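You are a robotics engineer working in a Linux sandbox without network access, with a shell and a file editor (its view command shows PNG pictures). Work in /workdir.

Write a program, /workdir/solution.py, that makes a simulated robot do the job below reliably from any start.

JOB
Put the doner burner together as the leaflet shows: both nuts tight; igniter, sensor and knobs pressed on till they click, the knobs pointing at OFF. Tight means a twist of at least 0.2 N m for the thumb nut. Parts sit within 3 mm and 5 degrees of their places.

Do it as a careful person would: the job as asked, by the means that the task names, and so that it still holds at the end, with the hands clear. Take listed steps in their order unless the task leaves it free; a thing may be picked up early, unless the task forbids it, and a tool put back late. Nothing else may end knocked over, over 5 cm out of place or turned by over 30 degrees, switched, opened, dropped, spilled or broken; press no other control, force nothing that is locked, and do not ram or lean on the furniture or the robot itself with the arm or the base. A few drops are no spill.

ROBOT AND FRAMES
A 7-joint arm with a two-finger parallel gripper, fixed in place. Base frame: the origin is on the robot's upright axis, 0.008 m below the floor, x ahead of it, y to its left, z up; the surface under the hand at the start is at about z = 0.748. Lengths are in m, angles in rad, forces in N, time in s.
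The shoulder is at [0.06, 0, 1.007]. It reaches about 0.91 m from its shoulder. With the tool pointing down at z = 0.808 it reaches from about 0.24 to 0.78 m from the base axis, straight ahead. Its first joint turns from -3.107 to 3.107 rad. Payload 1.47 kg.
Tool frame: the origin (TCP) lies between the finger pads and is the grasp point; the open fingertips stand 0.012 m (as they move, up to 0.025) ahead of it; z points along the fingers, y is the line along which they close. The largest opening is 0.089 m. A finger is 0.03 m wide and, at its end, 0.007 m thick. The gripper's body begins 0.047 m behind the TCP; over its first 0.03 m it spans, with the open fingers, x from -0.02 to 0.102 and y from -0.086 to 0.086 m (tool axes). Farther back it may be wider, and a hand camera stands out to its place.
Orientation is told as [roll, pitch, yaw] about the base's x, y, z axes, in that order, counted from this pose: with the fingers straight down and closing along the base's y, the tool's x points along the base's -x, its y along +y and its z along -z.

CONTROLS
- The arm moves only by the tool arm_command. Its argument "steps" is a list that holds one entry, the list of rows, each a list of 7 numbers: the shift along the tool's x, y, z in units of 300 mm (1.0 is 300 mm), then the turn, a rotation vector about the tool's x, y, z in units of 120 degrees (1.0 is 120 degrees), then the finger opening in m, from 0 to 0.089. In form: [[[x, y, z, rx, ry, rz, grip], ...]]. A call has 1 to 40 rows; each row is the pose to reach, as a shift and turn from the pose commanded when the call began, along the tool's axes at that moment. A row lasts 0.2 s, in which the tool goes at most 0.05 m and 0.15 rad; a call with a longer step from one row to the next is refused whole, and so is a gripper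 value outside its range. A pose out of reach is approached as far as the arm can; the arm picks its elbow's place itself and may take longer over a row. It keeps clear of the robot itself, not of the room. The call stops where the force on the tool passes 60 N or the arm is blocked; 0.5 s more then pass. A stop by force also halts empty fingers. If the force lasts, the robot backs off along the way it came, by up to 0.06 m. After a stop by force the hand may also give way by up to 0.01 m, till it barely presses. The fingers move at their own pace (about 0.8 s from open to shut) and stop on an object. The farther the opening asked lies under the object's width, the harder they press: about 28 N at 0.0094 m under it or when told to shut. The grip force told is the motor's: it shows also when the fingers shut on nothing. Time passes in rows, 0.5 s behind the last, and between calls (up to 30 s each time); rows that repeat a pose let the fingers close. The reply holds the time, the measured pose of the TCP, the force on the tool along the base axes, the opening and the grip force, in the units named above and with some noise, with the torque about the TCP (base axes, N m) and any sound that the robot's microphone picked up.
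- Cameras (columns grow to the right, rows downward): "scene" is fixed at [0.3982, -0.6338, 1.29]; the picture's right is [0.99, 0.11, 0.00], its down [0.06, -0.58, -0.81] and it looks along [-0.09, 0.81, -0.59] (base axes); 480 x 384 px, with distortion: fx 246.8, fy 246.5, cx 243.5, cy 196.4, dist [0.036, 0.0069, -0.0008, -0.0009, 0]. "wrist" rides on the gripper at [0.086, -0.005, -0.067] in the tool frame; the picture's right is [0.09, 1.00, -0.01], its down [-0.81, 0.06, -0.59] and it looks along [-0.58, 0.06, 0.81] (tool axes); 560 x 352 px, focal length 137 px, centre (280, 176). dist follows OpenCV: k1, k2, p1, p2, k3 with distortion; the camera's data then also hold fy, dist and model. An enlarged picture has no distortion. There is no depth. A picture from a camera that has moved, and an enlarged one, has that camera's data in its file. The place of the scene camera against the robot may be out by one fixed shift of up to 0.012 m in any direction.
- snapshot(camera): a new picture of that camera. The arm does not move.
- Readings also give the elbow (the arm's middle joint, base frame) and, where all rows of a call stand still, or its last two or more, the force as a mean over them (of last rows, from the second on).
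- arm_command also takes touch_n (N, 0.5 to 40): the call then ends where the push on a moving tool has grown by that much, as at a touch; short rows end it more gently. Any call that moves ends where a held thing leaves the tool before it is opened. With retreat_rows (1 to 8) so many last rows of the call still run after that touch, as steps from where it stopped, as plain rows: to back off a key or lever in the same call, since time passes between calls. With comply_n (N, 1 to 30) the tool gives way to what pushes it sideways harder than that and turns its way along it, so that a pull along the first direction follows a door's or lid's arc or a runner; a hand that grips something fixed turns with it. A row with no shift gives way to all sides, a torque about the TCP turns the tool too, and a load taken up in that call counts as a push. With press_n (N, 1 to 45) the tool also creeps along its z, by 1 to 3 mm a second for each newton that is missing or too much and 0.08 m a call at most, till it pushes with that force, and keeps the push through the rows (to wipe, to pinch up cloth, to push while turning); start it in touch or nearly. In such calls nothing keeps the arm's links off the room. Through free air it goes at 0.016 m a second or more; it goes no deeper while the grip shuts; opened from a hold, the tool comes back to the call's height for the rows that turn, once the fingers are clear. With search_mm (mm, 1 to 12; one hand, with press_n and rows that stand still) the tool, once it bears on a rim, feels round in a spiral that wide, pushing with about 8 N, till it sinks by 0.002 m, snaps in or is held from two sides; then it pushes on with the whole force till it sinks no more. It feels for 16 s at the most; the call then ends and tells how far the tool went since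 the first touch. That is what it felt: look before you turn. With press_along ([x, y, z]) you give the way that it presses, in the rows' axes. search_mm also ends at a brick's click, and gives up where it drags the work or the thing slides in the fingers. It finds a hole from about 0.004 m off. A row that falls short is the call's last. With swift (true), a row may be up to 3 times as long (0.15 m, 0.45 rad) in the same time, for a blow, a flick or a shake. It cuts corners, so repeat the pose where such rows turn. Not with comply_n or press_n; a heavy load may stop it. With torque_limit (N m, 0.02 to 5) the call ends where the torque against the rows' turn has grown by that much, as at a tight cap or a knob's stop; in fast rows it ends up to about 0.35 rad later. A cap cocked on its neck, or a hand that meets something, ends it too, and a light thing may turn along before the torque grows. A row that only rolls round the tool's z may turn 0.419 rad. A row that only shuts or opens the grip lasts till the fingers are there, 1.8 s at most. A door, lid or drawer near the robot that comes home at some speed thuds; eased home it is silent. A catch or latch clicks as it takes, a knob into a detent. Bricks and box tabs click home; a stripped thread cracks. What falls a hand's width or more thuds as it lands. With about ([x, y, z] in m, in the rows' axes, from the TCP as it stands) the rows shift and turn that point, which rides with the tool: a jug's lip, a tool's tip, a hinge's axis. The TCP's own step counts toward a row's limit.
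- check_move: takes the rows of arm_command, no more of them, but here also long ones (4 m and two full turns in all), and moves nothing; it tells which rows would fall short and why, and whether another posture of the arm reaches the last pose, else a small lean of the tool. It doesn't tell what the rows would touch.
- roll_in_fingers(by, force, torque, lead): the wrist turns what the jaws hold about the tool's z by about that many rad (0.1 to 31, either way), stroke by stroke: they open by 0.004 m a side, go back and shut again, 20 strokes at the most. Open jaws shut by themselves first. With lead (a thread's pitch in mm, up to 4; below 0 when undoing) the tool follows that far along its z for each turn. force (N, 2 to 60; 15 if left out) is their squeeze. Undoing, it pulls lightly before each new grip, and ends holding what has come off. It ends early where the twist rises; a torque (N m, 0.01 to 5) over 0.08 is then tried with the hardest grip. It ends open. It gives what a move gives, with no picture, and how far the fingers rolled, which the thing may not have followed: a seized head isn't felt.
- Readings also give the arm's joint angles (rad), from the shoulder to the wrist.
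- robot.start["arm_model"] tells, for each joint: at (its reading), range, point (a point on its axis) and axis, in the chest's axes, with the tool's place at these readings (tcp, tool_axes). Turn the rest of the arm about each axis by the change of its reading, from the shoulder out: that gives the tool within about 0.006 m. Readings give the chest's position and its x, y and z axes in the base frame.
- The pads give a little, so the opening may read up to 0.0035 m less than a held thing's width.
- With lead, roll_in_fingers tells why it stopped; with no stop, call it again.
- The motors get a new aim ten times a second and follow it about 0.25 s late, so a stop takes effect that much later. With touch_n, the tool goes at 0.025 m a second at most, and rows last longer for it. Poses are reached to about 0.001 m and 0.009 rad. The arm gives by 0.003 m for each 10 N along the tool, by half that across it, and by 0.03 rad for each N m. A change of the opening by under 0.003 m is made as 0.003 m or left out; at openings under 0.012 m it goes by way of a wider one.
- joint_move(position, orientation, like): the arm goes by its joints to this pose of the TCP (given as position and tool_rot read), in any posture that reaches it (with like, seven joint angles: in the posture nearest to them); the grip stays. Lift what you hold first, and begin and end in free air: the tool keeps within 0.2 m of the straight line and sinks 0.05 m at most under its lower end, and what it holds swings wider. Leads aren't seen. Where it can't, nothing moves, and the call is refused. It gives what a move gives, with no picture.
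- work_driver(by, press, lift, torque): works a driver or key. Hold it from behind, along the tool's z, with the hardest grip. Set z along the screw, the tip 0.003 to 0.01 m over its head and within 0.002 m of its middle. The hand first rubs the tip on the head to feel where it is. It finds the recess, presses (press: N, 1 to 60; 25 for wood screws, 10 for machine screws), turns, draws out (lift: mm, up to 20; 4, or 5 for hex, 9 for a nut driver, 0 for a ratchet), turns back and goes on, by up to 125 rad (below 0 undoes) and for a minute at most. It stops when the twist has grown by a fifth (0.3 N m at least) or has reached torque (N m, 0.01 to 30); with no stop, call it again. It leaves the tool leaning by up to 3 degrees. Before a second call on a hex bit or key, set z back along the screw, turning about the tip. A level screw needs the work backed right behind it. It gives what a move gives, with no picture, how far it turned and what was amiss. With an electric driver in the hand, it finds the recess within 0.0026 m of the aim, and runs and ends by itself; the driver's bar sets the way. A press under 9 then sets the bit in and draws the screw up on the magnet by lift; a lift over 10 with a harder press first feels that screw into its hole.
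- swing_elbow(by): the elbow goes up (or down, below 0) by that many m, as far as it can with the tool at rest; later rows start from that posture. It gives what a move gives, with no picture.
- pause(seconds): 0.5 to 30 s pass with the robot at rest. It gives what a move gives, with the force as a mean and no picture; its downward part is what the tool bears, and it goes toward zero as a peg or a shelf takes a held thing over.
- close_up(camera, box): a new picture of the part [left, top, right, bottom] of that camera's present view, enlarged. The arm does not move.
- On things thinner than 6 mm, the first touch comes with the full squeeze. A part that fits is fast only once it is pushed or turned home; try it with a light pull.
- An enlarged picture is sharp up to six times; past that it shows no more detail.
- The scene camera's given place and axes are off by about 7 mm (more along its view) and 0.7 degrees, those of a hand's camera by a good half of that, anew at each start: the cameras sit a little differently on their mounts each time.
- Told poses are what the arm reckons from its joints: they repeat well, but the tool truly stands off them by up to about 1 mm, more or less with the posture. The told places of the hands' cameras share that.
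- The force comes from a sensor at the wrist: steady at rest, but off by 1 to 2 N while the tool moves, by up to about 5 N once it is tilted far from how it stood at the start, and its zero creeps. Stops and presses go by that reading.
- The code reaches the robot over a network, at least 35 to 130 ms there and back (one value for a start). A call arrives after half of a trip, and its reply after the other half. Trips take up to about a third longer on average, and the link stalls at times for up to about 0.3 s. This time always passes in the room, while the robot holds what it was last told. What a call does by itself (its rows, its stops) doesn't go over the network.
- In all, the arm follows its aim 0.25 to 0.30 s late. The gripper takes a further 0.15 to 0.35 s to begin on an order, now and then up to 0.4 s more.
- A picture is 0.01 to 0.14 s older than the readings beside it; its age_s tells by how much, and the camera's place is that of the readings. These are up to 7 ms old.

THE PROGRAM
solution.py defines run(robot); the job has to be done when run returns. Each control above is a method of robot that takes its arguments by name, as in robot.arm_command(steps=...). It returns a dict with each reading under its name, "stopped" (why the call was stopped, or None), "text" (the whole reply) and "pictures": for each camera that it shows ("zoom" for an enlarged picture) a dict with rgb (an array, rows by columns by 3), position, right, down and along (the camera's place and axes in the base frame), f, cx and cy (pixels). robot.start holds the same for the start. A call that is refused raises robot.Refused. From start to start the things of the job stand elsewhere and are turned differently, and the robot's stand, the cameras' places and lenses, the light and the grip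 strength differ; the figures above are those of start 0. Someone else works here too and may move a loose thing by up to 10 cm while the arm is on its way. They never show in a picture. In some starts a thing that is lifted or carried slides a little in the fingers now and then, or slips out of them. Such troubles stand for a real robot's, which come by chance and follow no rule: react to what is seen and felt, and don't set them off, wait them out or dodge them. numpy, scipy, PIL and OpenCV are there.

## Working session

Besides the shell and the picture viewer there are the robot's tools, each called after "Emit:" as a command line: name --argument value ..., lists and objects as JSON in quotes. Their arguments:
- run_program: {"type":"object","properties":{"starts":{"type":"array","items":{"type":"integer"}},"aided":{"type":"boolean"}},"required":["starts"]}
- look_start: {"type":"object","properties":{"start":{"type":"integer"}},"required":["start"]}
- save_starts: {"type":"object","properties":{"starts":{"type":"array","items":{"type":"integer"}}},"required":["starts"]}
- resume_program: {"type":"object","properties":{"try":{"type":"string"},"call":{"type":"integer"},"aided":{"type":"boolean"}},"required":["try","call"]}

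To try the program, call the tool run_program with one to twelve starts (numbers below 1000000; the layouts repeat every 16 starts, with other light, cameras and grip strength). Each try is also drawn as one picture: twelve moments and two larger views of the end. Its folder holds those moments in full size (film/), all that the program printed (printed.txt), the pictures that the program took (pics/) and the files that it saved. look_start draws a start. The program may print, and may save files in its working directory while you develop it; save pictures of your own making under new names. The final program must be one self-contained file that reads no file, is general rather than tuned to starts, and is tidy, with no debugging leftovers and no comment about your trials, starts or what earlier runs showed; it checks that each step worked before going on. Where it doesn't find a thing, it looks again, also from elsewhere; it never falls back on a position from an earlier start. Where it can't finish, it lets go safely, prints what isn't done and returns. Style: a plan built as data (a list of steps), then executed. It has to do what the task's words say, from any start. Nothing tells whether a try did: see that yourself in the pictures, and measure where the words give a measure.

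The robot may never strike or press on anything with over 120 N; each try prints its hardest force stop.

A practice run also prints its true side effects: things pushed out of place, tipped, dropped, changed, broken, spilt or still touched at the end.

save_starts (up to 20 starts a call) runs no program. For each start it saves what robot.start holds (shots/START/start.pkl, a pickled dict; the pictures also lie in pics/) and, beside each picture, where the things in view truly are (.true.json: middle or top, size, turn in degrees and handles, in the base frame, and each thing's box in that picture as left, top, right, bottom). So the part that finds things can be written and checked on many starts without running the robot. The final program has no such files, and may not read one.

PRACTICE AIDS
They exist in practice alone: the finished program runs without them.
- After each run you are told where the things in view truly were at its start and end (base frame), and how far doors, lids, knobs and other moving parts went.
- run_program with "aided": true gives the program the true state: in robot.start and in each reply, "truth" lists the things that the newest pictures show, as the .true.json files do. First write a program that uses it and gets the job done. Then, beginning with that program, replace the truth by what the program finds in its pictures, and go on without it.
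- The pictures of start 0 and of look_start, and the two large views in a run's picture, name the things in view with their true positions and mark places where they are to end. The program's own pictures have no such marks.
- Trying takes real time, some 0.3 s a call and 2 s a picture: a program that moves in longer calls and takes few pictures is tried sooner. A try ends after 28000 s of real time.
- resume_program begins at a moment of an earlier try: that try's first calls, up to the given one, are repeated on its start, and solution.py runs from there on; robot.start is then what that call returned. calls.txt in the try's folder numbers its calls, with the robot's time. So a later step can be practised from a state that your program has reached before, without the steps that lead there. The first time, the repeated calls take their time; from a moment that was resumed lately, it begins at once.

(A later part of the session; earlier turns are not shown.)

```bash
cd /workdir && cat src/f_search.py src/g_eye.py src/h_scene.py
```

```text
# ---------------------------------------------------------------- searching pictures for things

@dataclass(frozen=True)
class Looks:
    """What a kind looks like. Tones are brightness, warmth and greenness against the table's."""
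    low: tuple
    high: tuple
    swatches: np.ndarray    # points of the shape that have such a tone
    cell: float             # the grain of the search
    period: float           # the turn about its axis after which it looks the same; 0 if it is round


def patch(xs, ys, zs):
    return np.stack(np.meshgrid(xs, ys, zs), -1).reshape(-1, 3)


PROBE_SWATCHES = patch([-2, 2], [-2, 2], [18, 24, 30])
LOOKS = {
    "case": Looks((-3, -1, -1), (-0.15, 1, 1), np.vstack([patch(range(-125, 126, 50), [25, 45], 0),
                                                          patch(range(-45, 46, 10), [-62, -34], 0)]), 0.004, 2 * np.pi),
    "board": Looks((-0.5, 0.4, -0.3), (0.7, 1.1, 0.3), patch(range(-100, 101, 50), [-60, 0, 60], 8), 0.004, 2 * np.pi),
    "rest": Looks((-0.8, 0.35, -0.3), (0.9, 1.2, 0.3), patch([-105, 105], range(-30, 31, 10), 14), 0.003, np.pi),
    "guard": Looks((-0.6, 0.05, -0.2), (2, 0.5, 0.2), patch([-168, -156, 156, 168], [-18, 18], 8), 0.003, np.pi),
    "tile": Looks((-0.1, 0.05, -0.2), (2, 0.7, 0.2), patch([-24, -8, 8, 24], [-14, 0, 14], 6), 0.002, np.pi),
    "igniter": Looks((-0.3, 0.05, -0.2), (2, 0.5, 0.15), PROBE_SWATCHES, 0.001, 0),
    "sensor": Looks((-1.4, 0.55, -0.5), (0.3, 2.5, 0.08), PROBE_SWATCHES, 0.001, 0),
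    "spacer": Looks((-3, -0.3, -0.3), (-0.5, 0.6, 0.3), patch([-4, 4], [-4, 4], [8, 14]), 0.001, 0),
    "nut": Looks((-1.0, 0.15, -0.05), (2, 2.5, 0.7), ring_samples(0, 0, 11, 9, 5)[:, :3], 0.001, 0),
    "knob": Looks((-3, 0.0, -0.3), (0.1, 0.5, 0.3), ring_samples(0, 0, 8, 13, 7)[:, :3], 0.002, 2 * np.pi),
}


def tones(view, blur):
    red, green, blue = np.moveaxis(np.log(cv2.GaussianBlur(view.rgb, (0, 0), blur) + 10), -1, 0)
    bright = (red + green + blue) / 3
    return np.dstack([bright - np.median(bright), red - blue, green - (red + blue) / 2])


class Sheet:
    """Views laid flat onto the level z, as a grid of tones."""

    def __init__(self, views, z, cell):
        corners = np.vstack([v.onto_level(patch([0, v.width], [0, v.height], 0)[:, :2], z) for v in views])
        low, high = np.clip([corners.min(0), corners.max(0)], [0.0, -1.0, 0], [1.1, 1.0, 2])
        axes = [np.arange(low[i], high[i] + 2 * cell, cell) for i in (0, 1)]
        self.points = np.stack(np.meshgrid(*axes, z, indexing="ij"), -1)[:, :, 0]
        self.z, self.cell = z, cell
        self.tones = np.zeros(self.points.shape, np.float32)
        off_centre = np.full(self.points.shape[:2], np.inf)
        for view in views:
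            pixels = view.project(self.points)
            offset = np.abs(pixels / [view.width, view.height] - 0.5).max(-1)
            better = (offset < off_centre) & (offset < 0.5)
            better[better] = view.sees(self.points[better])
            if better.any():
                blur = 0.4 * cell / np.median(view.pixel_size(self.points[better]))
                self.tones[better] = sample(tones(view, blur), pixels[better])
                off_centre[better] = offset[better]
        self.seen = np.isfinite(off_centre)

    @cached_property
    def grain(self):
        """The way that edges run, as complex numbers of twice their angle, up to 1 in size."""
        dx, dy = (ndimage.gaussian_filter(self.tones, (0.6, 0.6, 0), order) for order in ((1, 0, 0), (0, 1, 0)))
        way = ndimage.gaussian_filter(((dy - 1j * dx) ** 2).sum(-1), 0.7)
        size = ndimage.gaussian_filter((dx ** 2 + dy ** 2).sum(-1), 0.7)
        return (way / (size + 0.03 ** 2) * ndimage.binary_erosion(self.seen, iterations=3)).astype(np.complex64)

    def likeness(self, looks, table_tone):
        tone = self.tones - table_tone
        outside = np.maximum(np.maximum(looks.low - tone, tone - looks.high), 0) / [0.15, 0.05, 0.05]
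        return (np.exp(-(outside ** 2).sum(-1)) * self.seen).astype(np.float32)

    def shadow(self, points, eye):
        """Where the points appear on the sheet."""
        return eye + (points - eye) * (self.z - eye[2]) / (points[..., 2:] - eye[2])

    def best_place(self, body, eye, spots, likeness):
        """Tries the body's middle at each of the spots (cell numbers). Gives the best score and body."""
        samples = body.shape.visible_edges(body.into(eye))
        samples = samples[::len(samples) // 130 + 1]
        middle = self.shadow(body.middle, eye)

        def cells(local):
            steps = np.round((self.shadow(body.out(local), eye) - middle) / self.cell).astype(int)
            return spots[:, None] + steps[:, 0] * self.seen.shape[1] + steps[:, 1]

        ends = [self.shadow(body.out(samples[:, :3] + t * samples[:, 3:6]), eye) for t in (0, 0.1)]
        way = (unit(ends[1] - ends[0]) @ [1, -1j, 0]).astype(np.complex64) ** 2
        score = (self.grain.take(cells(samples[:, :3]), mode="clip") @ way).real / len(way)
        score *= likeness.take(cells(LOOKS[body.kind].swatches), mode="clip").mean(1)
        shift = self.points.reshape(-1, 3)[spots[score.argmax()]] - middle
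        return score.max(), body.at(body.pose.shifted(shift * (eye[2] - body.middle[2]) / (eye[2] - self.z)))

    def best_turn(self, body, eye, spots, likeness):
        """Like best_place, but also turns the body: coarsely, and finely if that looks promising."""
        def best_among(yaws):
            return best_of(self.best_place(body.at(body.pose.turned(UP * yaw, body.middle)), eye, spots, likeness)
                           for yaw in yaws)

        yaws = yaws_to_try(body.kind, LOOKS[body.kind].period if abs(body.axis[2]) > 0.9 else 2 * np.pi)
        best = best_among(yaws[::3])
        return best_among(yaws) if best[0] > 0.4 and len(yaws) > 1 else best


def resting(kind, scale, R, foot):
    """A body with these axes whose middle is over the point foot and which rests on its level."""
    body = Body(kind, SHAPES[kind], Pose(R=R), scale)
    return body.at(Pose(foot - [*body.middle[:2], body.cloud[:, 2].min()], R))


def yaws_to_try(kind, period):
    step = 1.5 * LOOKS[kind].cell / (SHAPES[kind].radius * MM)
    return np.linspace(0, period, int(period / step) + 1, endpoint=False)


def best_of(scored):
    return max(scored, key=lambda pair: pair[0], default=(0.0, None))


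def level_fit(views, body, others=(), size=0.0):
    """Fits a roughly placed body that stays on its level; it may grow or shrink by about size."""
    looks = LOOKS[body.kind]
    turns = looks.period > 0 or abs(body.axis[2]) < 0.9
    windows = np.geomspace(1 + 2 * looks.cell / MM, 1, 6)
    return fit(views, body, [0.02, 0.02, 0, 0, 0, 0.3 * turns, size], windows, others)


def find_large(kind, views, level, table_tone, scales, allowed):
    """The best place on a level for one of the large flat things, with its score."""
    looks = LOOKS[kind]
    sheet = Sheet(views, resting(kind, 1, np.eye(3), UP * level).out(looks.swatches[0])[2], looks.cell)
    likeness = sheet.likeness(looks, table_tone)
    busy = ndimage.uniform_filter(np.abs(sheet.grain), 9) > 0.25
    spots = np.flatnonzero((busy | (likeness > 0.5)) & allowed(sheet.points))
    return best_of(sheet.best_place(resting(kind, scale, turn_z(yaw), UP * level), 100 * UP, spots, likeness)
                   for scale in scales for yaw in yaws_to_try(kind, looks.period) if len(spots))


def largest_patch(mask):
    labels, _ = ndimage.label(mask)
    return labels == np.bincount(labels.ravel(), minlength=2)[1:].argmax() + 1


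def find_leaflet(sheet, table_tone, case):
    """The room that the leaflet takes: it leans back from the front edge of the pale patch behind the case."""
    pale = sheet.likeness(LOOKS["guard"], table_tone) > 0.5
    pale &= (case.into(sheet.points)[..., 1] > 88) & (norm(sheet.points - case.middle) < 0.5)
    points = sheet.points[largest_patch(ndimage.binary_opening(ndimage.binary_closing(pale, iterations=2), iterations=3))]
    if len(points) * sheet.cell ** 2 < 0.01:
        return None
    fronts = []
    for yaw in np.arange(-0.7, 0.7, 0.02):
        R = case.pose.R @ turn_z(yaw)
        local = points @ R
        front = local[local[:, 1] < np.percentile(local[:, 1], 0.5) + 0.02]
        fronts.append((len(front), (R, front.min(0), front.max(0))))
    R, low, high = best_of(fronts)[1]
    shape = Shape([Box(-15, (high[0] - low[0]) / MM + 15, 0, 350, -12, 0)], grain=12)
    return Body("leaflet", shape, Pose(R @ low, R @ turn([1.0, 0, 0])))


# ---------------------------------------------------------------- the hand camera

BESIDE_FINGERS, UNDER_FINGERS = 0.21, 0.48     # how far a line of sight slants from the tool's z
CALIBRATION_VIEWS = [   # distance, turn round the case, lean, opening
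    (0.32, 0, 0, 0.08), (0.21, -1.2, 0, 0.07), (0.21, -2.3, 0, 0.055), (0.21, 0, 0.45, 0.03),
    (0.21, 1.2, 0, 0.04), (0.21, 2.3, 0, 0.06), (0.18, 0, 0, WIDE_OPEN)]


class Eye:
    def __init__(self, arm):
        self.arm = arm
        self.whole = View(arm.robot.snapshot(camera="wrist")["pictures"]["wrist"])
        self.seat = arm.pose.inverse() * self.whole.told
        self.mount = Pose()

    def viewpoint(self, target, distance, side=0.0, slant=BESIDE_FINGERS, lean=0.0):
        """A tool pose that shows the target from that distance; side turns the hand round it."""
        R = attitude(bearing(target - SHOULDER) - np.pi + side, outward(target, lean))
        sight = np.array([-np.sin(slant), 0, np.cos(slant)])
        return leaned(Pose(target - R @ (self.seat.p + distance * sight), R), target, MOST_STRETCH - 0.01)

    def close_up(self, target, width, height=None):
        """An enlarged picture that covers so many m round the target."""
        whole, arm = self.whole, self.arm
        whole.pose = arm.pose * self.seat * self.mount
        full = np.array([whole.width, whole.height])
        share = np.clip((np.array([width, height or width]) / whole.pixel_size(target) / full).max(), 1 / 6, 0.9)
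        half = full * share / 2
        middle = np.clip(whole.project(target), half, full - half)
        box = np.round([*(middle - half), *(middle + half)]).astype(int).tolist()
        picture = arm.robot.close_up(camera="wrist", box=box)["pictures"]["zoom"]
        return View(picture, self.mount, [hand(arm.pose, arm.width, whole=False)])

    def finger_view(self):
        arm = self.arm
        view = self.close_up(arm.pose.out([0, 0, 0.012]), 0.12, 0.06)
        view.blockers = []
        return view, Body("fingers", finger_outline(arm.width), arm.pose)

    def calibrate(self, case, views, finger_views):
        """Fits the camera's mount together with the case's pose and size. Gives the case."""
        x = np.zeros(13)
        spread = np.array([0.05, 0.05, 0.05, 0, 0, 0.2, 0.1] + [0.004, 0.004, 0.008, 0.01, 0.01, 0.01])

        def mount(y):
            return Pose(y[7:10], turn(y[10:]))

        for window in (14, 12, 10, 8, 6, 5, 4, 3, 2, 2, 1.5, 1, 1):
            pairs = [(view, None) for view in views] + (finger_views if window <= 2 else [])
            found = []
            for view, fingers in pairs:
                view.pose = view.told * mount(x)
                found.append(find_edges(view, fingers or displaced(case, x), window * MM))

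            def errors_of(y):
                return np.concatenate([edge_errors(view, fingers or displaced(case, y), edges, view.told * mount(y))
                                       for (view, fingers), edges in zip(pairs, found)])

            x = robust_solve(errors_of, x, found, window * MM, spread)
        self.mount = mount(x)
        return displaced(case, x)


# ---------------------------------------------------------------- what is known of the table

UPRIGHT = [np.eye(3)]
ON_ITS_SIDE, UPSIDE_DOWN = turn([np.pi / 2, 0, 0]), turn([np.pi, 0, 0])
STANCES = {"tile": UPRIGHT, "guard": UPRIGHT, "spacer": UPRIGHT + [ON_ITS_SIDE],
           "igniter": UPRIGHT + [ON_ITS_SIDE], "sensor": UPRIGHT + [ON_ITS_SIDE],
           "nut": UPRIGHT + [UPSIDE_DOWN, ON_ITS_SIDE],
           "knob": UPRIGHT + [turn([0, angle, 0]) for angle in (-2.26, 2.26, np.pi)]}


def covers(body, points):
    """Whether the body lies over or under the points."""
    return body.hides(points * [1, 1, 0], 1000 * UP, 0)


@dataclass
class Obstacles:
    points: np.ndarray
    table_z: float

    def room(self, body, most=0.02, below=0.0005):
        """The body's distance from whatever stands higher than so far below its lowest point."""
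        lowest = body.cloud[:, 2].min()
        if lowest < self.table_z - 0.001:
            return -1.0
        points = self.points[self.points[:, 2] > lowest - below]
        local, margin = body.into(points), most / MM
        near = ((local > body.shape.cloud.min(0) - margin) & (local < body.shape.cloud.max(0) + margin)).all(1)
        return body.distance(points[near]).min(initial=most)


class Scene:
    def __init__(self, views, table_tone, case):
        self.table_tone, self.case, self.scale = table_tone, case, case.scale
        self.table_z = case.out([0, 0, -CASE_HEIGHT])[2]
        self.sheet = Sheet(views, self.table_z, 0.004)
        self.inland = self.table_map()
        self.leaflet = find_leaflet(self.sheet, table_tone, case)
        self.board = self.rest = None
        self.board = self.large("board", views, 0, [self.scale])
        self.rest = self.large("rest", views, 0, [0.94, 0.98, 1.02, 1.06])
        self.loose = []
        self.fitted = {}    # by step: the part's pose in the case's frame

    def table_map(self):
        """How far each cell of the sheet lies inside the table's edge."""
        plain = (norm((self.sheet.tones - self.table_tone)[..., 1:]) < 0.07) & self.sheet.seen
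        table = largest_patch(ndimage.binary_opening(plain, iterations=2)).astype(np.uint8)
        cv2.fillConvexPoly(table, cv2.convexHull(cv2.findNonZero(table)), 1)
        return ndimage.distance_transform_edt(table) * self.sheet.cell

    def on_table(self, points, margin=0.005):
        cells = (points - self.sheet.points[0, 0])[..., 1::-1] / self.sheet.cell
        inside = sample(self.inland, cells) > margin
        return inside & ~covers(self.leaflet, points) if self.leaflet else inside

    def part(self, kind, pose):
        return Body(kind, SHAPES[kind], pose, self.scale)

    def assembly(self, without=None):
        return [self.part(step.kind, self.case.pose * pose) for step, pose in self.fitted.items() if step is not without]

    def things(self, without=None):
        everything = [self.case, self.leaflet, self.board, self.rest, *self.loose, *self.assembly(without)]
        return [body for body in everything if body is not None and body is not without]

    def obstacles(self, without=None):
        points = np.vstack([body.cloud for body in self.things(without)])
        return Obstacles(points[points[:, 2] > self.table_z + 0.002], self.table_z)

    def levels(self, point, within):
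        """The heights of the flat tops within that distance of the point."""
        round_it = point + within * heading(np.arange(8) * np.pi / 4)
        heights = np.full(8, self.table_z)
        for body, top in ((self.board, BOARD_TOP), (self.case, 0)):
            if body:
                heights[covers(body, round_it)] = body.out([0, 0, top])[2]
        return set(heights)

    def large(self, kind, views, height, scales):
        def allowed(points):
            taken = [body.distance(points) < 0.02 for body in (self.case, self.board) if body]
            return self.on_table(points, 0.02) & ~np.any(taken, 0)

        score, body = find_large(kind, views, self.table_z + height, self.table_tone, scales, allowed)
        return level_fit(views, body, size=0.03 * (kind != "guard")) if score > 0.15 else None

    def guesses(self, view, kind, stances, near=None, within=np.inf):
        """Likely places of a kind of part in one picture, with their scores."""
        looks = LOOKS[kind]
        sheet = Sheet([view], self.table_z + 0.012 if near is None else near[2], looks.cell)
        likeness = sheet.likeness(looks, self.table_tone)
        spots = np.flatnonzero(ndimage.uniform_filter(likeness, int(0.7 * SHAPES[kind].width * MM / looks.cell)) > 0.55)
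        points = sheet.points.reshape(-1, 3)
        if near is None:
            spots = spots[self.on_table(points[spots]) & ~self.case.hides(points[spots], view.pose.p)]
        else:
            spots = spots[norm(points[spots] - near) < within]
        groups = np.floor(points[spots, :2] / (30 * looks.cell)) @ [1, 1000]
        found = []
        for group in np.unique(groups):
            some = spots[groups == group]
            foot = points[some].mean(0)
            for level, R in product(self.levels(foot, 0.03), stances):
                body = resting(kind, self.scale, R, np.append(foot[:2], level))
                score, body = sheet.best_turn(body, view.pose.p, some, likeness)
                if score > 0.25 and level in self.levels(body.middle, 0.012):
                    found.append((score, body))
        return found
```

```bash
cd /workdir && cat src/i_grasps.py src/j_plan.py src/k_looking.py
```

```text
# ---------------------------------------------------------------- choosing grasps

@dataclass(frozen=True, eq=False)
class Hold:
    """A way to hold a part, in its own frame and in mm."""
    width: float
    turns: np.ndarray       # the turns about the part's axis that take its y to the line of closing
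    points: np.ndarray      # what the pads should cover, before that turn
    spare: float            # the fingers stay this high above the part's foot


def turns(count, first=0.0):
    return first + np.arange(count) * 2 * np.pi / count


PROBE_HOLD = Hold(12, turns(24), patch(0, 0, range(17, 36)), 17)
HOLDS = {   # the first hold of a kind is the one in which it is put in
    "tile": [Hold(45, turns(2), patch(range(-12, 13, 3), 0, range(6, 13)), 5.3),
             Hold(65, turns(2, np.pi / 2), patch(range(-12, 13, 3), 0, range(6, 13)), 3)],
    "igniter": [PROBE_HOLD],
    "sensor": [PROBE_HOLD],
    "spacer": [Hold(18, turns(24), patch(0, 0, range(7, 22)), 7)],
    "guard": [Hold(56, turns(2), patch(range(-12, 13, 3), 0, range(-2, 8)), -4)],
    "nut": [Hold(27.5, turns(24), patch(0, 0, range(5, 14)), 3.5)],
    "knob": [Hold(12, turns(2, np.pi / 2), patch(range(-12, 13, 3), 0, range(15, 27)), 13.5),
             Hold(38, turns(24), patch(0, 0, range(3, 11)), 2)],
}
SHOULDER_HOLD = Hold(8.2, turns(24), patch(0, 0, range(39, 48)), 40)
PRESS_HOLDS = {"igniter": SHOULDER_HOLD, "sensor": SHOULDER_HOLD, "knob": HOLDS["knob"][0]}
PITCHES = np.radians([0, 4, -4, 8, -8, 13, -13, 18, -18, 24, -24, 30, -30, 37, -37, 45, -45, 55, -55, 65, -65])
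LEAST_ROOM = 0.0012


@dataclass(frozen=True, eq=False)
class Grasp:
    tool: Pose
    width: float
    opening: float
    cost: float


def grasp_of(part, hold, about, pitch, floor, spare):
    """The grasp that covers most of the hold with the fingers over the floor and over spare, if any."""
    closing = part.pose.R @ turn_z(about) @ [0, 1, 0]
    if abs(closing[2]) > 0.3:
        return None
    along = turn(closing * pitch) @ unit(closing * closing[2] - UP)
    R = np.column_stack([np.cross(closing, along), closing, along])
    width = hold.width * part.scale * MM
    points = part.out(hold.points @ turn_z(about).T)
    offsets = patch(np.arange(-14, 14.1, 1), 0, np.arange(-2, 16, 0.5)) * MM
    tips = points.mean(0) + offsets @ R.T
    corners = tips[:, None] + np.outer([-0.016, 0.016], R[:, 0])
    free = (corners[..., 2].min(1) - (width / 2 + 0.012) * abs(closing[2]) > floor + 0.002)
    free &= part.into(corners)[..., 2].min(1) >= spare
    local = (points - tips[:, None]) @ R
    covered = ((np.abs(local[..., 0]) < 0.013) & (local[..., 2] < -0.0005)).mean(1) * free
    best = (covered - 8 * np.abs(offsets[:, 0]) - 2 * offsets[:, 2]).argmax()
    if covered[best] < 0.2:
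        return None
    return Grasp(Pose(tips[best] - along * tip_depth(width), R), width, width, 0.5 * (1 - covered[best]))


def strain(tool):
    """The cost of a pose for the arm: leaning, rolling and stretching."""
    if not reachable(tool):
        return np.inf
    return angle_between(-UP, tool.R[:, 2]) + 0.02 * roll(tool) ** 2 + 4 * max(stretch(tool) - 0.63, 0)


def crowding(room):
    return np.inf if room < LEAST_ROOM else max(1 - room / 0.009, 0) ** 2


def cheapest(options, further_cost):
    """Options are (cost, thing); further_cost(thing) gives (more cost, result) and is slow."""
    best = (np.inf, None)
    for cost, thing in sorted(options, key=lambda option: option[0]):
        if cost >= best[0]:
            break
        more, result = further_cost(thing)
        if cost + more < best[0]:
            best = (cost + more, result)
    return best


def best_release(in_hand, width, targets, obstacles, rise=0.0, most_tilt=0.0):
    """The cheapest tool pose that lowers the held part by rise onto one of the targets, with its cost."""
    options = []
    for target in targets:
        wanted = (target * in_hand.inverse()).shifted(UP * rise)
        if stretch(wanted) < MOST_STRETCH + 0.3 * most_tilt:
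            tool = leaned(wanted, target.p + UP * rise)
            tilt = angle_between(tool.R[:, 2], wanted.R[:, 2])
            if tilt <= most_tilt + 1e-6:
                options.append((strain(tool) + 5 * tilt, tool.shifted(-UP * rise)))
    return cheapest(options, lambda tool: (crowding(obstacles.room(hand(tool, width + 0.005))), tool))


def best_grasp(part, holds, obstacles, release_cost, keep_spare=True):
    """The cheapest grasp, counting what release_cost(part's pose in the hand, width) adds; or None."""
    floor = obstacles.table_z if part.kind == "guard" else part.cloud[:, 2].min()
    grasps = [grasp_of(part, hold, about, pitch, floor, hold.spare if keep_spare else -np.inf)
              for hold in holds for about in hold.turns for pitch in PITCHES]

    def further_cost(grasp):
        cost, play = min((crowding(obstacles.room(hand(grasp.tool, grasp.width + play))) + extra, play)
                         for play, extra in ((0.014, 0), (0.009, 0.1), (0.005, 0.4)))
        if np.isfinite(cost):
            in_hand = grasp.tool.inverse() * part.pose
            cost += release_cost(in_hand, grasp.width) - angle_between(-part.axis, grasp.tool.R[:, 2])
        return cost, replace(grasp, opening=grasp.width + play)

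    options = [(g.cost + strain(g.tool) + angle_between(-part.axis, g.tool.R[:, 2]), g) for g in grasps if g]
    return cheapest(options, further_cost)[1]


# ---------------------------------------------------------------- the plan

@dataclass(frozen=True, eq=False)
class Step:
    """One part goes to its spot on the case. Heights are those of its foot over the case's top, in mm."""
    name: str
    kind: str
    spot: tuple
    mouth: float            # where it meets its pocket, socket, stud or stem
    rest: float             # how far it goes in by its own weight
    home: float             # where it ends
    ways: int               # in how many turns about its axis it fits
    finish: str = ""        # "click" or "screw"


PLAN = [
    *(Step(f"tile {n}", "tile", spot, RIM_TOP, 0, 0, 2) for n, spot in enumerate(POCKETS, 1)),
    Step("igniter", "igniter", SOCKETS[0], SOCKET_TOP, 3.5, 2, 24, "click"),
    Step("sensor", "sensor", SOCKETS[1], SOCKET_TOP, 3.5, 2, 24, "click"),
    *(Step(f"spacer {n}", "spacer", spot, STUD_TOP, 0, 0, 24) for n, spot in enumerate(STUDS, 1)),
    Step("guard", "guard", (0, STUDS[0][1]), STUD_TOP, 22, 22, 2),
    *(Step(f"nut {n}", "nut", spot, STUD_TOP, 37.5, 30, 24, "screw") for n, spot in enumerate(STUDS, 1)),
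    *(Step(f"knob {n}", "knob", spot, STEM_TOP, 7, 5.5, 1, "click") for n, spot in enumerate(DIALS, 1)),
]


# ---------------------------------------------------------------- getting about and looking

ROUGH_TABLE_Z = 0.742
SURVEY_RINGS = [(0.33, 1.25, 4), (0.55, 1.2, 5), (0.78, 1.1, 6)]    # distance, half the sweep, pictures
GOOD_MATCH = 0.56


class Scout:
    """Moves the hand clear of things and keeps the scene up to date."""

    def __init__(self, robot):
        self.arm = Arm(robot)
        self.eye = Eye(self.arm)
        self.scene = None
        self.held = None    # the part in the fingers, in the tool's frame

    def load(self, tool):
        """All that rides on the tool."""
        return [hand(tool, max(self.arm.width, self.arm.opening))] + ([self.held.at(tool * self.held.pose)] if self.held else [])

    def raised(self, tool, height):
        lowest = min(body.cloud[:, 2].min() for body in self.load(tool))
        return leaned(tool.shifted(UP * max(0, self.scene.table_z + height - lowest)))

    def fly_over(self, goal, least_height=0.075):
        """Rises, and goes over the goal at a height at which the way is free."""
        obstacles = self.scene.obstacles()
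        for height in np.arange(least_height, 0.32, 0.02):
            start, end = self.raised(self.arm.aim, height), self.raised(goal, height)
            if all(obstacles.room(body, below=0.012) > 0.012
                   for tool in poses_between(start, end, 0.02) for body in self.load(tool)):
                break
        if norm(start.p - self.arm.aim.p) > 0.003:
            self.arm.go(start, 0.025)
        self.arm.go(end, 0.035 if self.held else ROW_SHIFT)
        if abs(self.arm.reply["joint angles"][2]) > 0.6:
            self.arm.raise_elbow()

    def travel(self, goal):
        self.fly_over(goal)
        if norm(goal.p - self.arm.aim.p) > MM:
            self.arm.go(goal, 0.03)

    def sweep(self, side=0.0):
        """Pictures of the whole table within reach."""
        views = []
        for n, (distance, half, count) in enumerate(SURVEY_RINGS):
            for angle in np.linspace(half, -half, count) * (-1) ** n + 0.3 * side:
                target = np.append((SHOULDER + distance * heading(angle))[:2], ROUGH_TABLE_Z)
                (self.travel if self.scene else self.arm.go)(self.eye.viewpoint(target, 0.4, side))
                views.append(self.eye.close_up(target, 0.49, 0.3))
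        return views

    def get_bearings(self):
        """Finds the case, calibrates the camera on it and takes stock of the parts."""
        arm, eye = self.arm, self.eye
        arm.unfold()
        for side in (0.0, 0.6, -0.6):
            views = self.sweep(side)
            sheet = Sheet(views, ROUGH_TABLE_Z, 0.004)
            ahead = sheet.seen & (norm(sheet.points[..., :2] - [0.55, 0]) < 0.35)
            table_tone = np.median(sheet.tones[ahead], 0) * [0, 1, 1]
            score, case = find_large("case", views, ROUGH_TABLE_Z, table_tone, [0.97, 1.03],
                                     lambda points: norm((points - SHOULDER)[..., :2]) < 0.85)
            if score < 0.3:
                continue
            case_views, finger_views = [], []
            for distance, turn_by, lean, opening in CALIBRATION_VIEWS:
                arm.opening = opening
                arm.go(eye.viewpoint(case.pose.p, distance, turn_by, lean=lean))
                case_views.append(eye.close_up(case.pose.p, 0.44, 0.2))
                finger_views.append(eye.finger_view())
            case = eye.calibrate(case, case_views, finger_views)
            if match(case_views, case) > 0.5:
                break
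            eye.mount = Pose()
        else:
            raise Trouble("the burner case was not found")
        for view in views:
            view.pose = view.told * eye.mount
        self.scene = Scene(views, table_tone, case)
        for kind in ("guard", "tile", "knob", "spacer", "nut", "sensor", "igniter"):
            self.take_stock(kind, views, UPRIGHT, trust=0.62)

    def take_stock(self, kind, views, stances, trust=np.inf, near=None):
        """Follows up the likeliest places in the views till no part of the kind is missing."""
        scene = self.scene
        if kind == "guard":
            leads = [(1.0, scene.large(kind, views, REST_TOP * MM, [scene.scale]), views)]
        else:
            leads = [(*guess, [view]) for view in views for guess in scene.guesses(view, kind, stances, near)]
        tried = []
        for score, guess, shown_in in sorted(leads, key=lambda lead: -lead[0]):
            known = [body for body in scene.things() if body.kind == kind]
            if not guess or len(known) >= sum(step.kind == kind for step in PLAN) or len(tried) > 5:
                break
            if all(norm((guess.middle - body.middle)[:2]) > 0.9 * guess.radius for body in known + tried):
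                part = level_fit(shown_in, guess)
                if score * match(shown_in, part) < trust:
                    part = self.inspect(guess)
                (scene.loose if part else tried).append(part or guess)

    def two_views(self, body):
        """Close-ups of the body's place from two sides."""
        distance, field = 0.17 + 0.7 * body.radius, 0.07 + 1.3 * body.radius
        obstacles = self.scene.obstacles()
        for distance, middle in product((distance, distance + 0.06, distance + 0.15), (0, 0.8, -0.8, 1.6, -1.6)):
            tools = [self.eye.viewpoint(body.middle, distance, middle + side, UNDER_FINGERS) for side in (-0.8, 0.8)]
            if all(reachable(tool) and obstacles.room(hand(tool, WIDE_OPEN), below=0.015) > 0.015 for tool in tools):
                break
        views = []
        for tool in tools:
            self.travel(tool)
            views.append(self.eye.close_up(body.middle, field))
        return views

    def inspect(self, guess):
        """Takes a close look at a loose part that should be about there. Gives it, or None."""
        scene, kind = self.scene, guess.kind
        views, others = self.two_views(guess), [body for body in scene.things() if body.kind != "board"]
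        guesses = [guess]
        if kind != "guard":
            found = scene.guesses(views[-1], kind, STANCES[kind], guess.middle, 0.03)
            guesses += [body for _, body in sorted(found, key=lambda pair: -pair[0])[:4]]
        fits = [level_fit(views, body, others) for body in guesses]
        score, part = best_of((match(views, body, others), body) for body in fits)
        spin = 0.2 * (LOOKS[kind].period > 0)
        tipped = fit(views, part, [0.01, 0.01, 0.01, 0.3, 0.3, spin, 0], (5, 4, 3, 3, 2, 2, 1.5, 1, 1), others, part.pose.R)
        if match(views, tipped, others) > score + 0.05 * (kind != "guard"):
            score, part = match(views, tipped, others), tipped
        return part if score > GOOD_MATCH else None

    def look_round(self, point, side, field=0.5):
        point = np.append(point[:2], self.scene.table_z + 0.015)
        self.travel(self.eye.viewpoint(point, 0.38, side))
        return point, [self.eye.close_up(point, field, 0.3)]

    def locate(self, kind):
        """A loose part of the kind, freshly measured. What is not where it was is searched for."""
        scene = self.scene
        for side in (0.0, 0.7, -0.7, None):
            known = [body for body in scene.loose if body.kind == kind]
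            for guess in sorted(known, key=lambda body: -body.middle[2]):
                scene.loose.remove(guess)
                part = self.inspect(guess)
                if part:
                    scene.loose.append(part)
                    return part
                count = len(scene.loose)
                near, views = self.look_round(guess.middle, 0.0, 0.45 + guess.radius)
                self.take_stock(kind, views, STANCES[kind], near=near)
                if len(scene.loose) > count:
                    return scene.loose[-1]
            if side is not None:
                self.take_stock(kind, self.sweep(side), STANCES[kind])
        raise Lost(f"no {kind} was found")

    def sight_case(self, spot):
        """Measures the case afresh from where the hand is, near a spot on it."""
        scene = self.scene
        others = scene.assembly() + self.load(self.arm.pose)[1:]
        views = [self.eye.close_up(spot, 0.3, 0.16)]
        case = fit(views, scene.case, [0.01, 0.01, 0, 0, 0, 0.03, 0], (4, 3, 2, 1.5, 1, 1), others)
        if match(views, case, others) > 0.45:
            scene.case = case
            return True
        _, views = self.look_round(scene.case.middle, 0.0, 0.7)
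        others = scene.assembly() + self.load(self.arm.pose)[1:]
        _, found = find_large("case", views, scene.table_z, scene.table_tone, [scene.scale], scene.on_table)
        fits = [level_fit(views, body, others) for body in (scene.case, found) if body]
        scene.case = best_of((match(views, body, others), body) for body in fits)[1]
        return False
```

```bash
cd /workdir && cat src/l_fitting.py src/m_run.py src/dbg.py build.py
```

```text
# ---------------------------------------------------------------- fitting the parts

SQUEEZE = 0.0105        # how far under a part's width the fingers are told to go: the full grip
THREAD_PITCH = 0.00125
TIGHT = (0.3, 0.27, 0.24, 0.21)     # N m; the fingers slip at about these twists


class Fitter(Scout):
    def targets(self, step, height):
        case = self.scene.case
        return [Pose(case.out([*step.spot, height]), case.pose.R @ turn_z(angle)) for angle in turns(step.ways)]

    def release_on_case(self, step, obstacles, slack=0.0):
        targets = self.targets(step, step.rest)
        rise = (step.mouth - step.rest + 6) * MM
        most_tilt = slack + 0.11 * (step.kind in ("tile", "guard"))
        return lambda in_hand, width: best_release(in_hand, width, targets, obstacles, rise, most_tilt)

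    def release_on_table(self, part, obstacles):
        """Like release_on_case, for the nearest free spot in easy reach."""
        scene = self.scene
        spots = scene.sheet.points[::5, ::5].reshape(-1, 3)
        spots = spots[(np.abs(norm((spots - SHOULDER)[:, :2]) - 0.47) < 0.13) & (norm(spots - part.middle) > 0.03)]
        for spot in spots[norm(spots - part.middle).argsort()]:
            bodies = [resting(part.kind, scene.scale, turn_z(angle), spot) for angle in turns(12)]
            if part.kind == "knob":
                bodies = [body for body in bodies if body.pose.R[:, 1] @ unit(spot - SHOULDER) > -0.3]
            targets = [body.pose for body in bodies
                       if scene.on_table(body.cloud, 0.04).all() and obstacles.room(body, 0.04) > 0.035]
            if len(targets) >= (2 if part.kind == "guard" else len(bodies)):
                return lambda in_hand, width: best_release(in_hand, width, targets, obstacles)
        raise Trouble("there is no free spot on the table")

    def fetch(self, step):
        """Takes the step's part in a hold in which it fits, shifting it first if there is none."""
        scene = self.scene
        for _ in range(4):
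            part = self.locate(step.kind)
            over = [body for body in scene.loose if body.kind == "guard" and body is not part
                    and body.distance(part.cloud + 0.006 * UP).min() < 0.002]
            if over:
                part = self.locate("guard")
            obstacles, holds = scene.obstacles(part), HOLDS[part.kind]
            release = self.release_on_case(step, obstacles)
            grasp = None if over else best_grasp(part, holds[:1], obstacles, lambda *held: release(*held)[0])
            if grasp and angle_between(-part.axis, grasp.tool.R[:, 2]) < 0.55:
                return self.pick(part, grasp)
            release = self.release_on_table(part, obstacles)
            grasp = best_grasp(part, holds, obstacles, lambda *held: release(*held)[0], keep_spare=False)
            if not grasp:
                raise Trouble(f"the fingers find no way to the {part.kind}")
            self.pick(part, grasp)
            self.set_down(release)
        raise Trouble(f"the {step.kind} cannot be held so that it fits")

    def pick(self, part, grasp):
        arm, scene = self.arm, self.scene
        in_hand = grasp.tool.inverse() * part.pose
        clear = UP * (part.cloud[:, 2].max() - hand(grasp.tool, grasp.opening).cloud[:, 2].min() + 0.012)
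        arm.opening = min(grasp.opening, WIDE_OPEN)
        self.fly_over(leaned(grasp.tool.shifted(clear)))
        views, others = [self.eye.close_up(part.middle, 0.04 + 1.5 * part.radius)], scene.things(part)
        seen = level_fit(views, part, others)
        if match(views, seen, others) < 0.8 * GOOD_MATCH or norm(seen.middle - part.middle) > 0.004:
            raise Trouble(f"the {part.kind} is no longer where it was")
        tool = seen.pose * in_hand.inverse()
        arm.settle(leaned(tool.shifted(clear)))
        if arm.lower(tool, 0.005) > 0.003:
            raise Trouble(f"the fingers met something on their way to the {part.kind}")
        if abs(arm.grip(grasp.width - SQUEEZE) - grasp.width) > 0.004:
            arm.grip(grasp.opening)
            raise Trouble(f"the fingers did not get hold of the {part.kind}")
        scene.loose.remove(part)
        taken = (arm.pose.inverse() * seen.pose).p
        self.held = part.at(Pose(np.array([taken[0], in_hand.p[1], taken[2]]), in_hand.R))
        self.held_width = grasp.width
        arm.go(leaned(arm.aim.shifted(0.02 * UP)), 0.008)

    def holding(self):
        return self.held is not None and self.arm.width > self.held_width - 0.005

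    def sight_held(self):
        """Checks how the part sits in the fingers."""
        if not self.holding():
            raise Trouble(f"the {self.held.kind} slipped out of the fingers")
        tool = self.arm.pose
        part = self.load(tool)[1]
        views = [self.eye.close_up(part.middle, 0.03 + 1.5 * part.radius)]
        seen = fit(views, part, [0.004, 0.0005, 0.004, 0.02, 0.2, 0.02, 0], (5, 4, 3, 2, 1.5, 1, 0.7), axes=tool.R)
        if match(views, seen) > max(match(views, part) + 0.25, GOOD_MATCH):
            self.held = seen.at(tool.inverse() * seen.pose)

    def let_go(self):
        """Opens the fingers and lifts them off the part. Gives the part as it was left."""
        arm = self.arm
        part = self.load(arm.pose)[1]
        self.held = None
        arm.grip(arm.width + 0.007)
        lift = part.cloud[:, 2].max() - hand(arm.pose, arm.width).cloud[:, 2].min() + 0.01
        arm.go(leaned(arm.aim.shifted(UP * lift)), 0.012)
        return part

    def set_down(self, release):
        arm = self.arm
        _, tool = release(self.held.pose, self.held_width)
        if not tool:
            raise Trouble(f"there is no way to put the {self.held.kind} down")
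        self.fly_over(tool)
        self.sight_held()
        tool = release(self.held.pose, self.held_width)[1] or tool
        arm.go(tool.shifted(0.02 * UP), 0.02)
        arm.lower(tool.shifted(-MM * UP), 0.002)
        self.scene.loose.append(self.let_go())

    def put_in(self, step):
        """Carries the held part to its spot and lowers it in, feeling for the way where it sticks."""
        arm, scene = self.arm, self.scene

        def seat():
            _, tool = self.release_on_case(step, scene.obstacles(), 0.03)(self.held.pose, self.held_width)
            if not tool:
                raise Trouble(f"the {step.kind} sits badly in the fingers")
            return tool

        for _ in range(3):
            self.fly_over(seat(), 0.115)
            if self.sight_case(scene.case.out([*step.spot, 0])):
                break
        self.sight_held()
        tool, depth = seat(), (step.mouth - step.rest) * scene.scale * MM
        arm.settle(tool.shifted(UP * (depth + 0.005)))
        near_enough = min(0.003, 0.5 * depth)
        for _ in range(3):
            if arm.lower(tool.shifted([*(arm.aim.p - tool.p)[:2], 0])) < near_enough:
                break
            arm.press(6, 5, search_mm=3.5)
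            if arm.pose.p[2] - tool.p[2] < near_enough:
                break
        else:
            raise Trouble(f"the {step.kind} does not go in")
        scene.fitted[step] = scene.case.pose.inverse() * self.let_go().pose
        self.check(step, step.rest)

    def check(self, step, height):
        """Looks whether the part sits at its spot and that height; if not, it counts as loose again."""
        scene = self.scene
        left = scene.case.pose * scene.fitted[step]
        place = min(self.targets(step, height), key=lambda pose: norm(turn_vector(pose.R @ left.R.T)))
        scene.fitted[step] = scene.case.pose.inverse() * place
        views, others = self.two_views(scene.part(step.kind, place)), scene.things(step)
        spin = 0.1 * (step.ways < 3)
        seen = fit(views, scene.part(step.kind, place), [0.005] * 3 + [0.1, 0.1, spin, 0], (3, 2, 1.5, 1, 1), others)
        off, askew = norm(seen.pose.p - place.p), norm(turn_vector(seen.pose.R @ place.R.T))
        if match(views, seen, others) < 0.4 or off > 0.0026 or askew > 0.1:
            del scene.fitted[step]
            scene.loose.append(seen)
            raise Trouble(f"the {step.kind} does not sit in its place")

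    def grips_in_place(self, step, hold):
        """For each pitch that works, the tool poses round the fitted part; None where there is no room."""
        obstacles = self.scene.obstacles(step)
        part = self.scene.part(step.kind, self.targets(step, step.rest)[0])
        for pitch in PITCHES[:15]:
            grasps = [grasp_of(part, hold, about, pitch, -np.inf, hold.spare) for about in hold.turns]
            sunk = UP * (step.home - step.rest) * MM
            tools = [g.tool for g in grasps if g and reachable(g.tool)
                     and obstacles.room(hand(g.tool.shifted(sunk), g.width + 0.01)) > 0.003]
            if tools:
                yield sorted(tools, key=roll)

    def reach_in(self, tool, opening, clear):
        self.arm.opening = opening
        self.fly_over(tool, 0.115)
        before = self.scene.case.pose
        if not self.sight_case(np.append(tool.p[:2], before.p[2])):
            raise Trouble("the case has been moved")
        tool = self.scene.case.pose * before.inverse() * tool
        self.arm.settle(leaned(tool.shifted(UP * clear)))
        if self.arm.lower(tool, 0.004) > 0.003:
            raise Trouble("the fingers met something on the case")

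    def click(self, step):
        """Presses the part straight down till it is heard to snap in."""
        arm, hold = self.arm, PRESS_HOLDS[step.kind]
        tools = next(self.grips_in_place(step, hold), None)
        if not tools:
            raise Trouble(f"the fingers find no way to the {step.kind}")
        width = hold.width * self.scene.scale * MM
        self.reach_in(min(tools, key=strain), width + 0.01, 0.02)
        arm.grip(width - SQUEEZE * (step.kind == "knob"))
        for newtons in (18, 28, 37, 45, 45):
            if "snap" not in arm.heard:
                arm.press(newtons, comply_n=1)
        arm.ease()
        arm.grip(width + 0.008)
        arm.go(leaned(arm.aim.shifted(0.03 * UP)), 0.012)
        if "snap" not in arm.heard:
            raise Trouble(f"the {step.kind} did not click")

    def screw(self, step):
        """Runs the nut down stroke by stroke, and tightens it as far as the fingers hold."""
        arm, scene, hold = self.arm, self.scene, HOLDS["nut"][0]
        arcs = (longest_arc(tools) for tools in self.grips_in_place(step, hold))
        first, sweep = next((arc for arc in arcs if arc[1] > 1.0), (None, 0))
        if not first:
            raise Trouble("there is no room to turn the nut")
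        width = hold.width * scene.scale * MM
        self.reach_in(first, width + 0.01, 0.018)
        first, stud = arm.aim, scene.case.out([*step.spot, 0])
        travel = (step.rest - step.home) * scene.scale * MM

        def tool_at(angle, turned):
            return first.turned(-UP * angle, stud).shifted(-UP * min(turned * THREAD_PITCH / (2 * np.pi), travel))

        def arc(start, end, pace):
            return np.linspace(start, end, int(abs(end - start) / pace) + 2)[1:]

        angle = turned = 0.0

        def stroke(length, twist, pace):
            nonlocal angle, turned
            if angle + min(length, 0.5) > sweep:
                arm.follow([tool_at(a, turned) for a in arc(angle, 0, ROW_TURN)])
                angle = 0.0
            else:
                arm.follow([tool_at(angle, turned)])
            if abs(arm.grip(width - SQUEEZE) - width) > 0.004:
                raise Trouble("the nut is not between the fingers")
            start, end = angle, min(angle + length, sweep)
            held = arm.follow([tool_at(a, turned + a - start) for a in arc(start, end, pace)],
                              torque_limit=max(twist - arm.torque[2], 0.03)) and "torque" in arm.reply["text"]
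            angle = start + (-turn_vector(arm.pose.R @ tool_at(start, 0).R.T)[2] + 0.3) % (2 * np.pi) - 0.3
            turned += angle - start
            arm.grip(width + 0.008)
            return held

        for _ in range(80):
            if stroke(sweep, 0.17, 0.13) or turned > 1.5 * travel / THREAD_PITCH * 2 * np.pi:
                break
        for twist in (0.21, 0.24, 0.27, 0.3, 0.33, 0.36, 0.4):
            got = [stroke(0.6, twist, 0.03) for _ in range(2)]
            log("TWIST", twist, got, turned)
            if not any(got):
                break
        arm.go(leaned(arm.aim.shifted(0.03 * UP)), 0.012)

    def do(self, step):
        if step not in self.scene.fitted:
            self.fetch(step)
            self.arm.heard = ""
            self.put_in(step)
        if step.finish:
            getattr(self, step.finish)(step)
            self.check(step, step.home)

    def recover(self):
        """Gets the hand free and empty after a mishap."""
        arm, scene = self.arm, self.scene
        if self.held and not self.holding():
            dropped = self.load(arm.pose)[1]
            self.held = None
            level = max(scene.levels(dropped.middle, 0))
            scene.loose.append(resting(dropped.kind, scene.scale, dropped.pose.R, np.append(dropped.middle[:2], level)))
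        if not self.held and arm.opening < arm.width - 0.002:
            arm.grip(arm.width + 0.007)
        arm.move(self.raised(arm.aim, 0.115), 0.012)
        if self.held:
            self.set_down(self.release_on_table(self.load(arm.pose)[1], scene.obstacles()))


def longest_arc(tools):
    """Of tool poses round a nut, sorted by roll: the first of the longest unbroken run, and its angle."""
    gaps = np.flatnonzero(np.diff([roll(tool) for tool in tools]) > 0.4) + 1
    run = max(np.split(np.arange(len(tools)), gaps), key=len)
    run = run[max(0, (len(run) - 17) // 2):][:17]
    return tools[run[0]], (len(run) - 1) * np.pi / 12


def carry_out(fitter, step):
    for _ in range(6):
        try:
            return fitter.do(step)
        except Trouble as trouble:
            print(f"{step.name}: {trouble}")
            fitter.recover()
    raise Lost("it failed time and again")


def run(robot):
    fitter, left = Fitter(robot), list(PLAN)
    try:
        fitter.get_bearings()
        while left:
            carry_out(fitter, left[0])
            left.pop(0)
    except (Trouble, Lost, robot.Refused) as reason:
        print(f"Stopped: {reason}. Not done: {', '.join(step.name for step in left)}.")


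# ---- development only
import pickle, time
np.set_printoptions(precision=4,suppress=True,linewidth=200)
_L=open('log.txt','w')
def log(*a): _L.write(' '.join(map(str,a))+'\n'); _L.flush()
_SKIP=('time_s','position','tool_rot','ft_force','ft_torque','grip_width','gripper_force','joint angles','elbow','joints allow','chest','mean force','taken')
_read=Arm.read
def _rd(s,r):
    import sys
    _read(s,r); ex=[l.split('; the commanded')[0].replace('the force on the tool changed by as much as was asked','TOUCH') for l in r['text'].split('\n') if not l.startswith(_SKIP)]
    f=sys._getframe(1); st=[]
    while f and f.f_code.co_name!='run':
        if f.f_code.co_name not in('follow','w','call','move'): st.append(f.f_code.co_name)
        f=f.f_back
    y,l=yaw_and_lean(s.pose.R); q=r['joint angles']
    log('  t%.1f'%r['time_s'],'<'.join(st[:2]),s.pose.p,'y%.2f l%.2f q3 %.2f q7 %.2f'%(y,norm(l),q[2],q[6]),'F',s.force.round(1),'T',s.torque,'w%.1f %.0f'%(s.width*1000,r['gripper_force']),*ex)
    return r
Arm.read=_rd
VIEWS=[]; TRUTH={}
_cu=Eye.close_up
def _close(s,*a,**k):
    import sys
    v=_cu(s,*a,**k); v.n=len(VIEWS)
    VIEWS.append(1)
    with open('views.pkl','ab') as f: pickle.dump(dict(n=v.n,by=sys._getframe(1).f_code.co_name,t=s.arm.reply['time_s'],png=cv2.imencode('.png',v.rgb.astype('u1'))[1],f=v.f,c=v.centre+0.5,p=v.told.p,R=v.told.R,mount=(s.mount.p,s.mount.R),tool=(s.arm.pose.p,s.arm.pose.R),w=s.arm.width,truth=TRUTH.get('last')),f)
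    return v
Eye.close_up=_close
class Spy:
    def __init__(s,r): s._r=r
    def __getattr__(s,n):
        f=getattr(s._r,n)
        if n not in('close_up','snapshot'): return f
        def w(**k):
            r=f(**k); TRUTH['last']=r.get('truth'); return r
        return w

def print(*a): log('PRINT',*a)
def _d(b):
    return None if b is None else '%s%s yaw%.0f tilt%.0f'%(b.kind,b.middle,np.degrees(bearing(b.pose.R[:,0])),np.degrees(angle_between(b.axis,UP)))
_NM={'tile':'burner tile','spacer':'spacer','nut':'thumb nut','knob':'gas knob','igniter':'spark igniter','sensor':'flame sensor','guard':'burner guard','case':'burner case'}
def _t(b):
    T=[t for t in TRUTH.get('last') or [] if t['name']==_NM.get(b.kind)]
    if not T: return ''
    t=min(T,key=lambda t:norm(t['centre']-b.middle)); return 'TRUE d%s yaw%d tilt%d'%(((t['centre']-b.middle)*1000).round(1),t['yaw'],t['tilt'])
_match=match
def match(views,body,others=()):
    import sys
    m=_match(views,body,others); f=sys._getframe(1)
    if f.f_code.co_name[0]!='<': log('    match',f.f_code.co_name,'v%s'%[v.n for v in views][-2:],'%.2f'%m,_d(body),_t(body))
    return m
def _wrap(cls,name,pre=None,post=None):
    f=getattr(cls,name)
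    def w(s,*a,**k):
        if pre: log(*pre(s,*a,**k))
        r=f(s,*a,**k)
        if post: log(*post(s,r,*a,**k))
        return r
    setattr(cls,name,w)
_T0=time.process_time()
_wrap(Fitter,'do',lambda s,st:('STEP',st.name,'cpu%.0f'%(time.process_time()-_T0)))
_wrap(Scout,'inspect',None,lambda s,r,g:('  inspect',_d(g),'->',_d(r)))
_wrap(Fitter,'pick',lambda s,p,g:('  PICK',_d(p),'lean%.0f roll%.1f play%.0f'%(np.degrees(angle_between(-UP,g.tool.R[:,2])),roll(g.tool),1000*(g.opening-g.width))))
_wrap(Fitter,'set_down',lambda s,*a:('  SETDOWN',s.held.kind))
_run=run
def run(robot):
    import traceback
    try: _run(Spy(robot))
    except Exception: log('CRASH',traceback.format_exc())
    log('END')
"""build.py [extra pieces...] -> solution.py = src/[a-y]_*.py + extras (src/NAME.py)"""
import sys,glob
fs=sorted(glob.glob('/workdir/src/[a-y]_*.py'))+[f'/workdir/src/{n}.py' for n in sys.argv[1:]]
t=''.join(open(f).read() for f in fs); compile(t,'solution.py','exec'); open('/workdir/solution.py','w').write(t); print(len(t.splitlines()),'lines')
```

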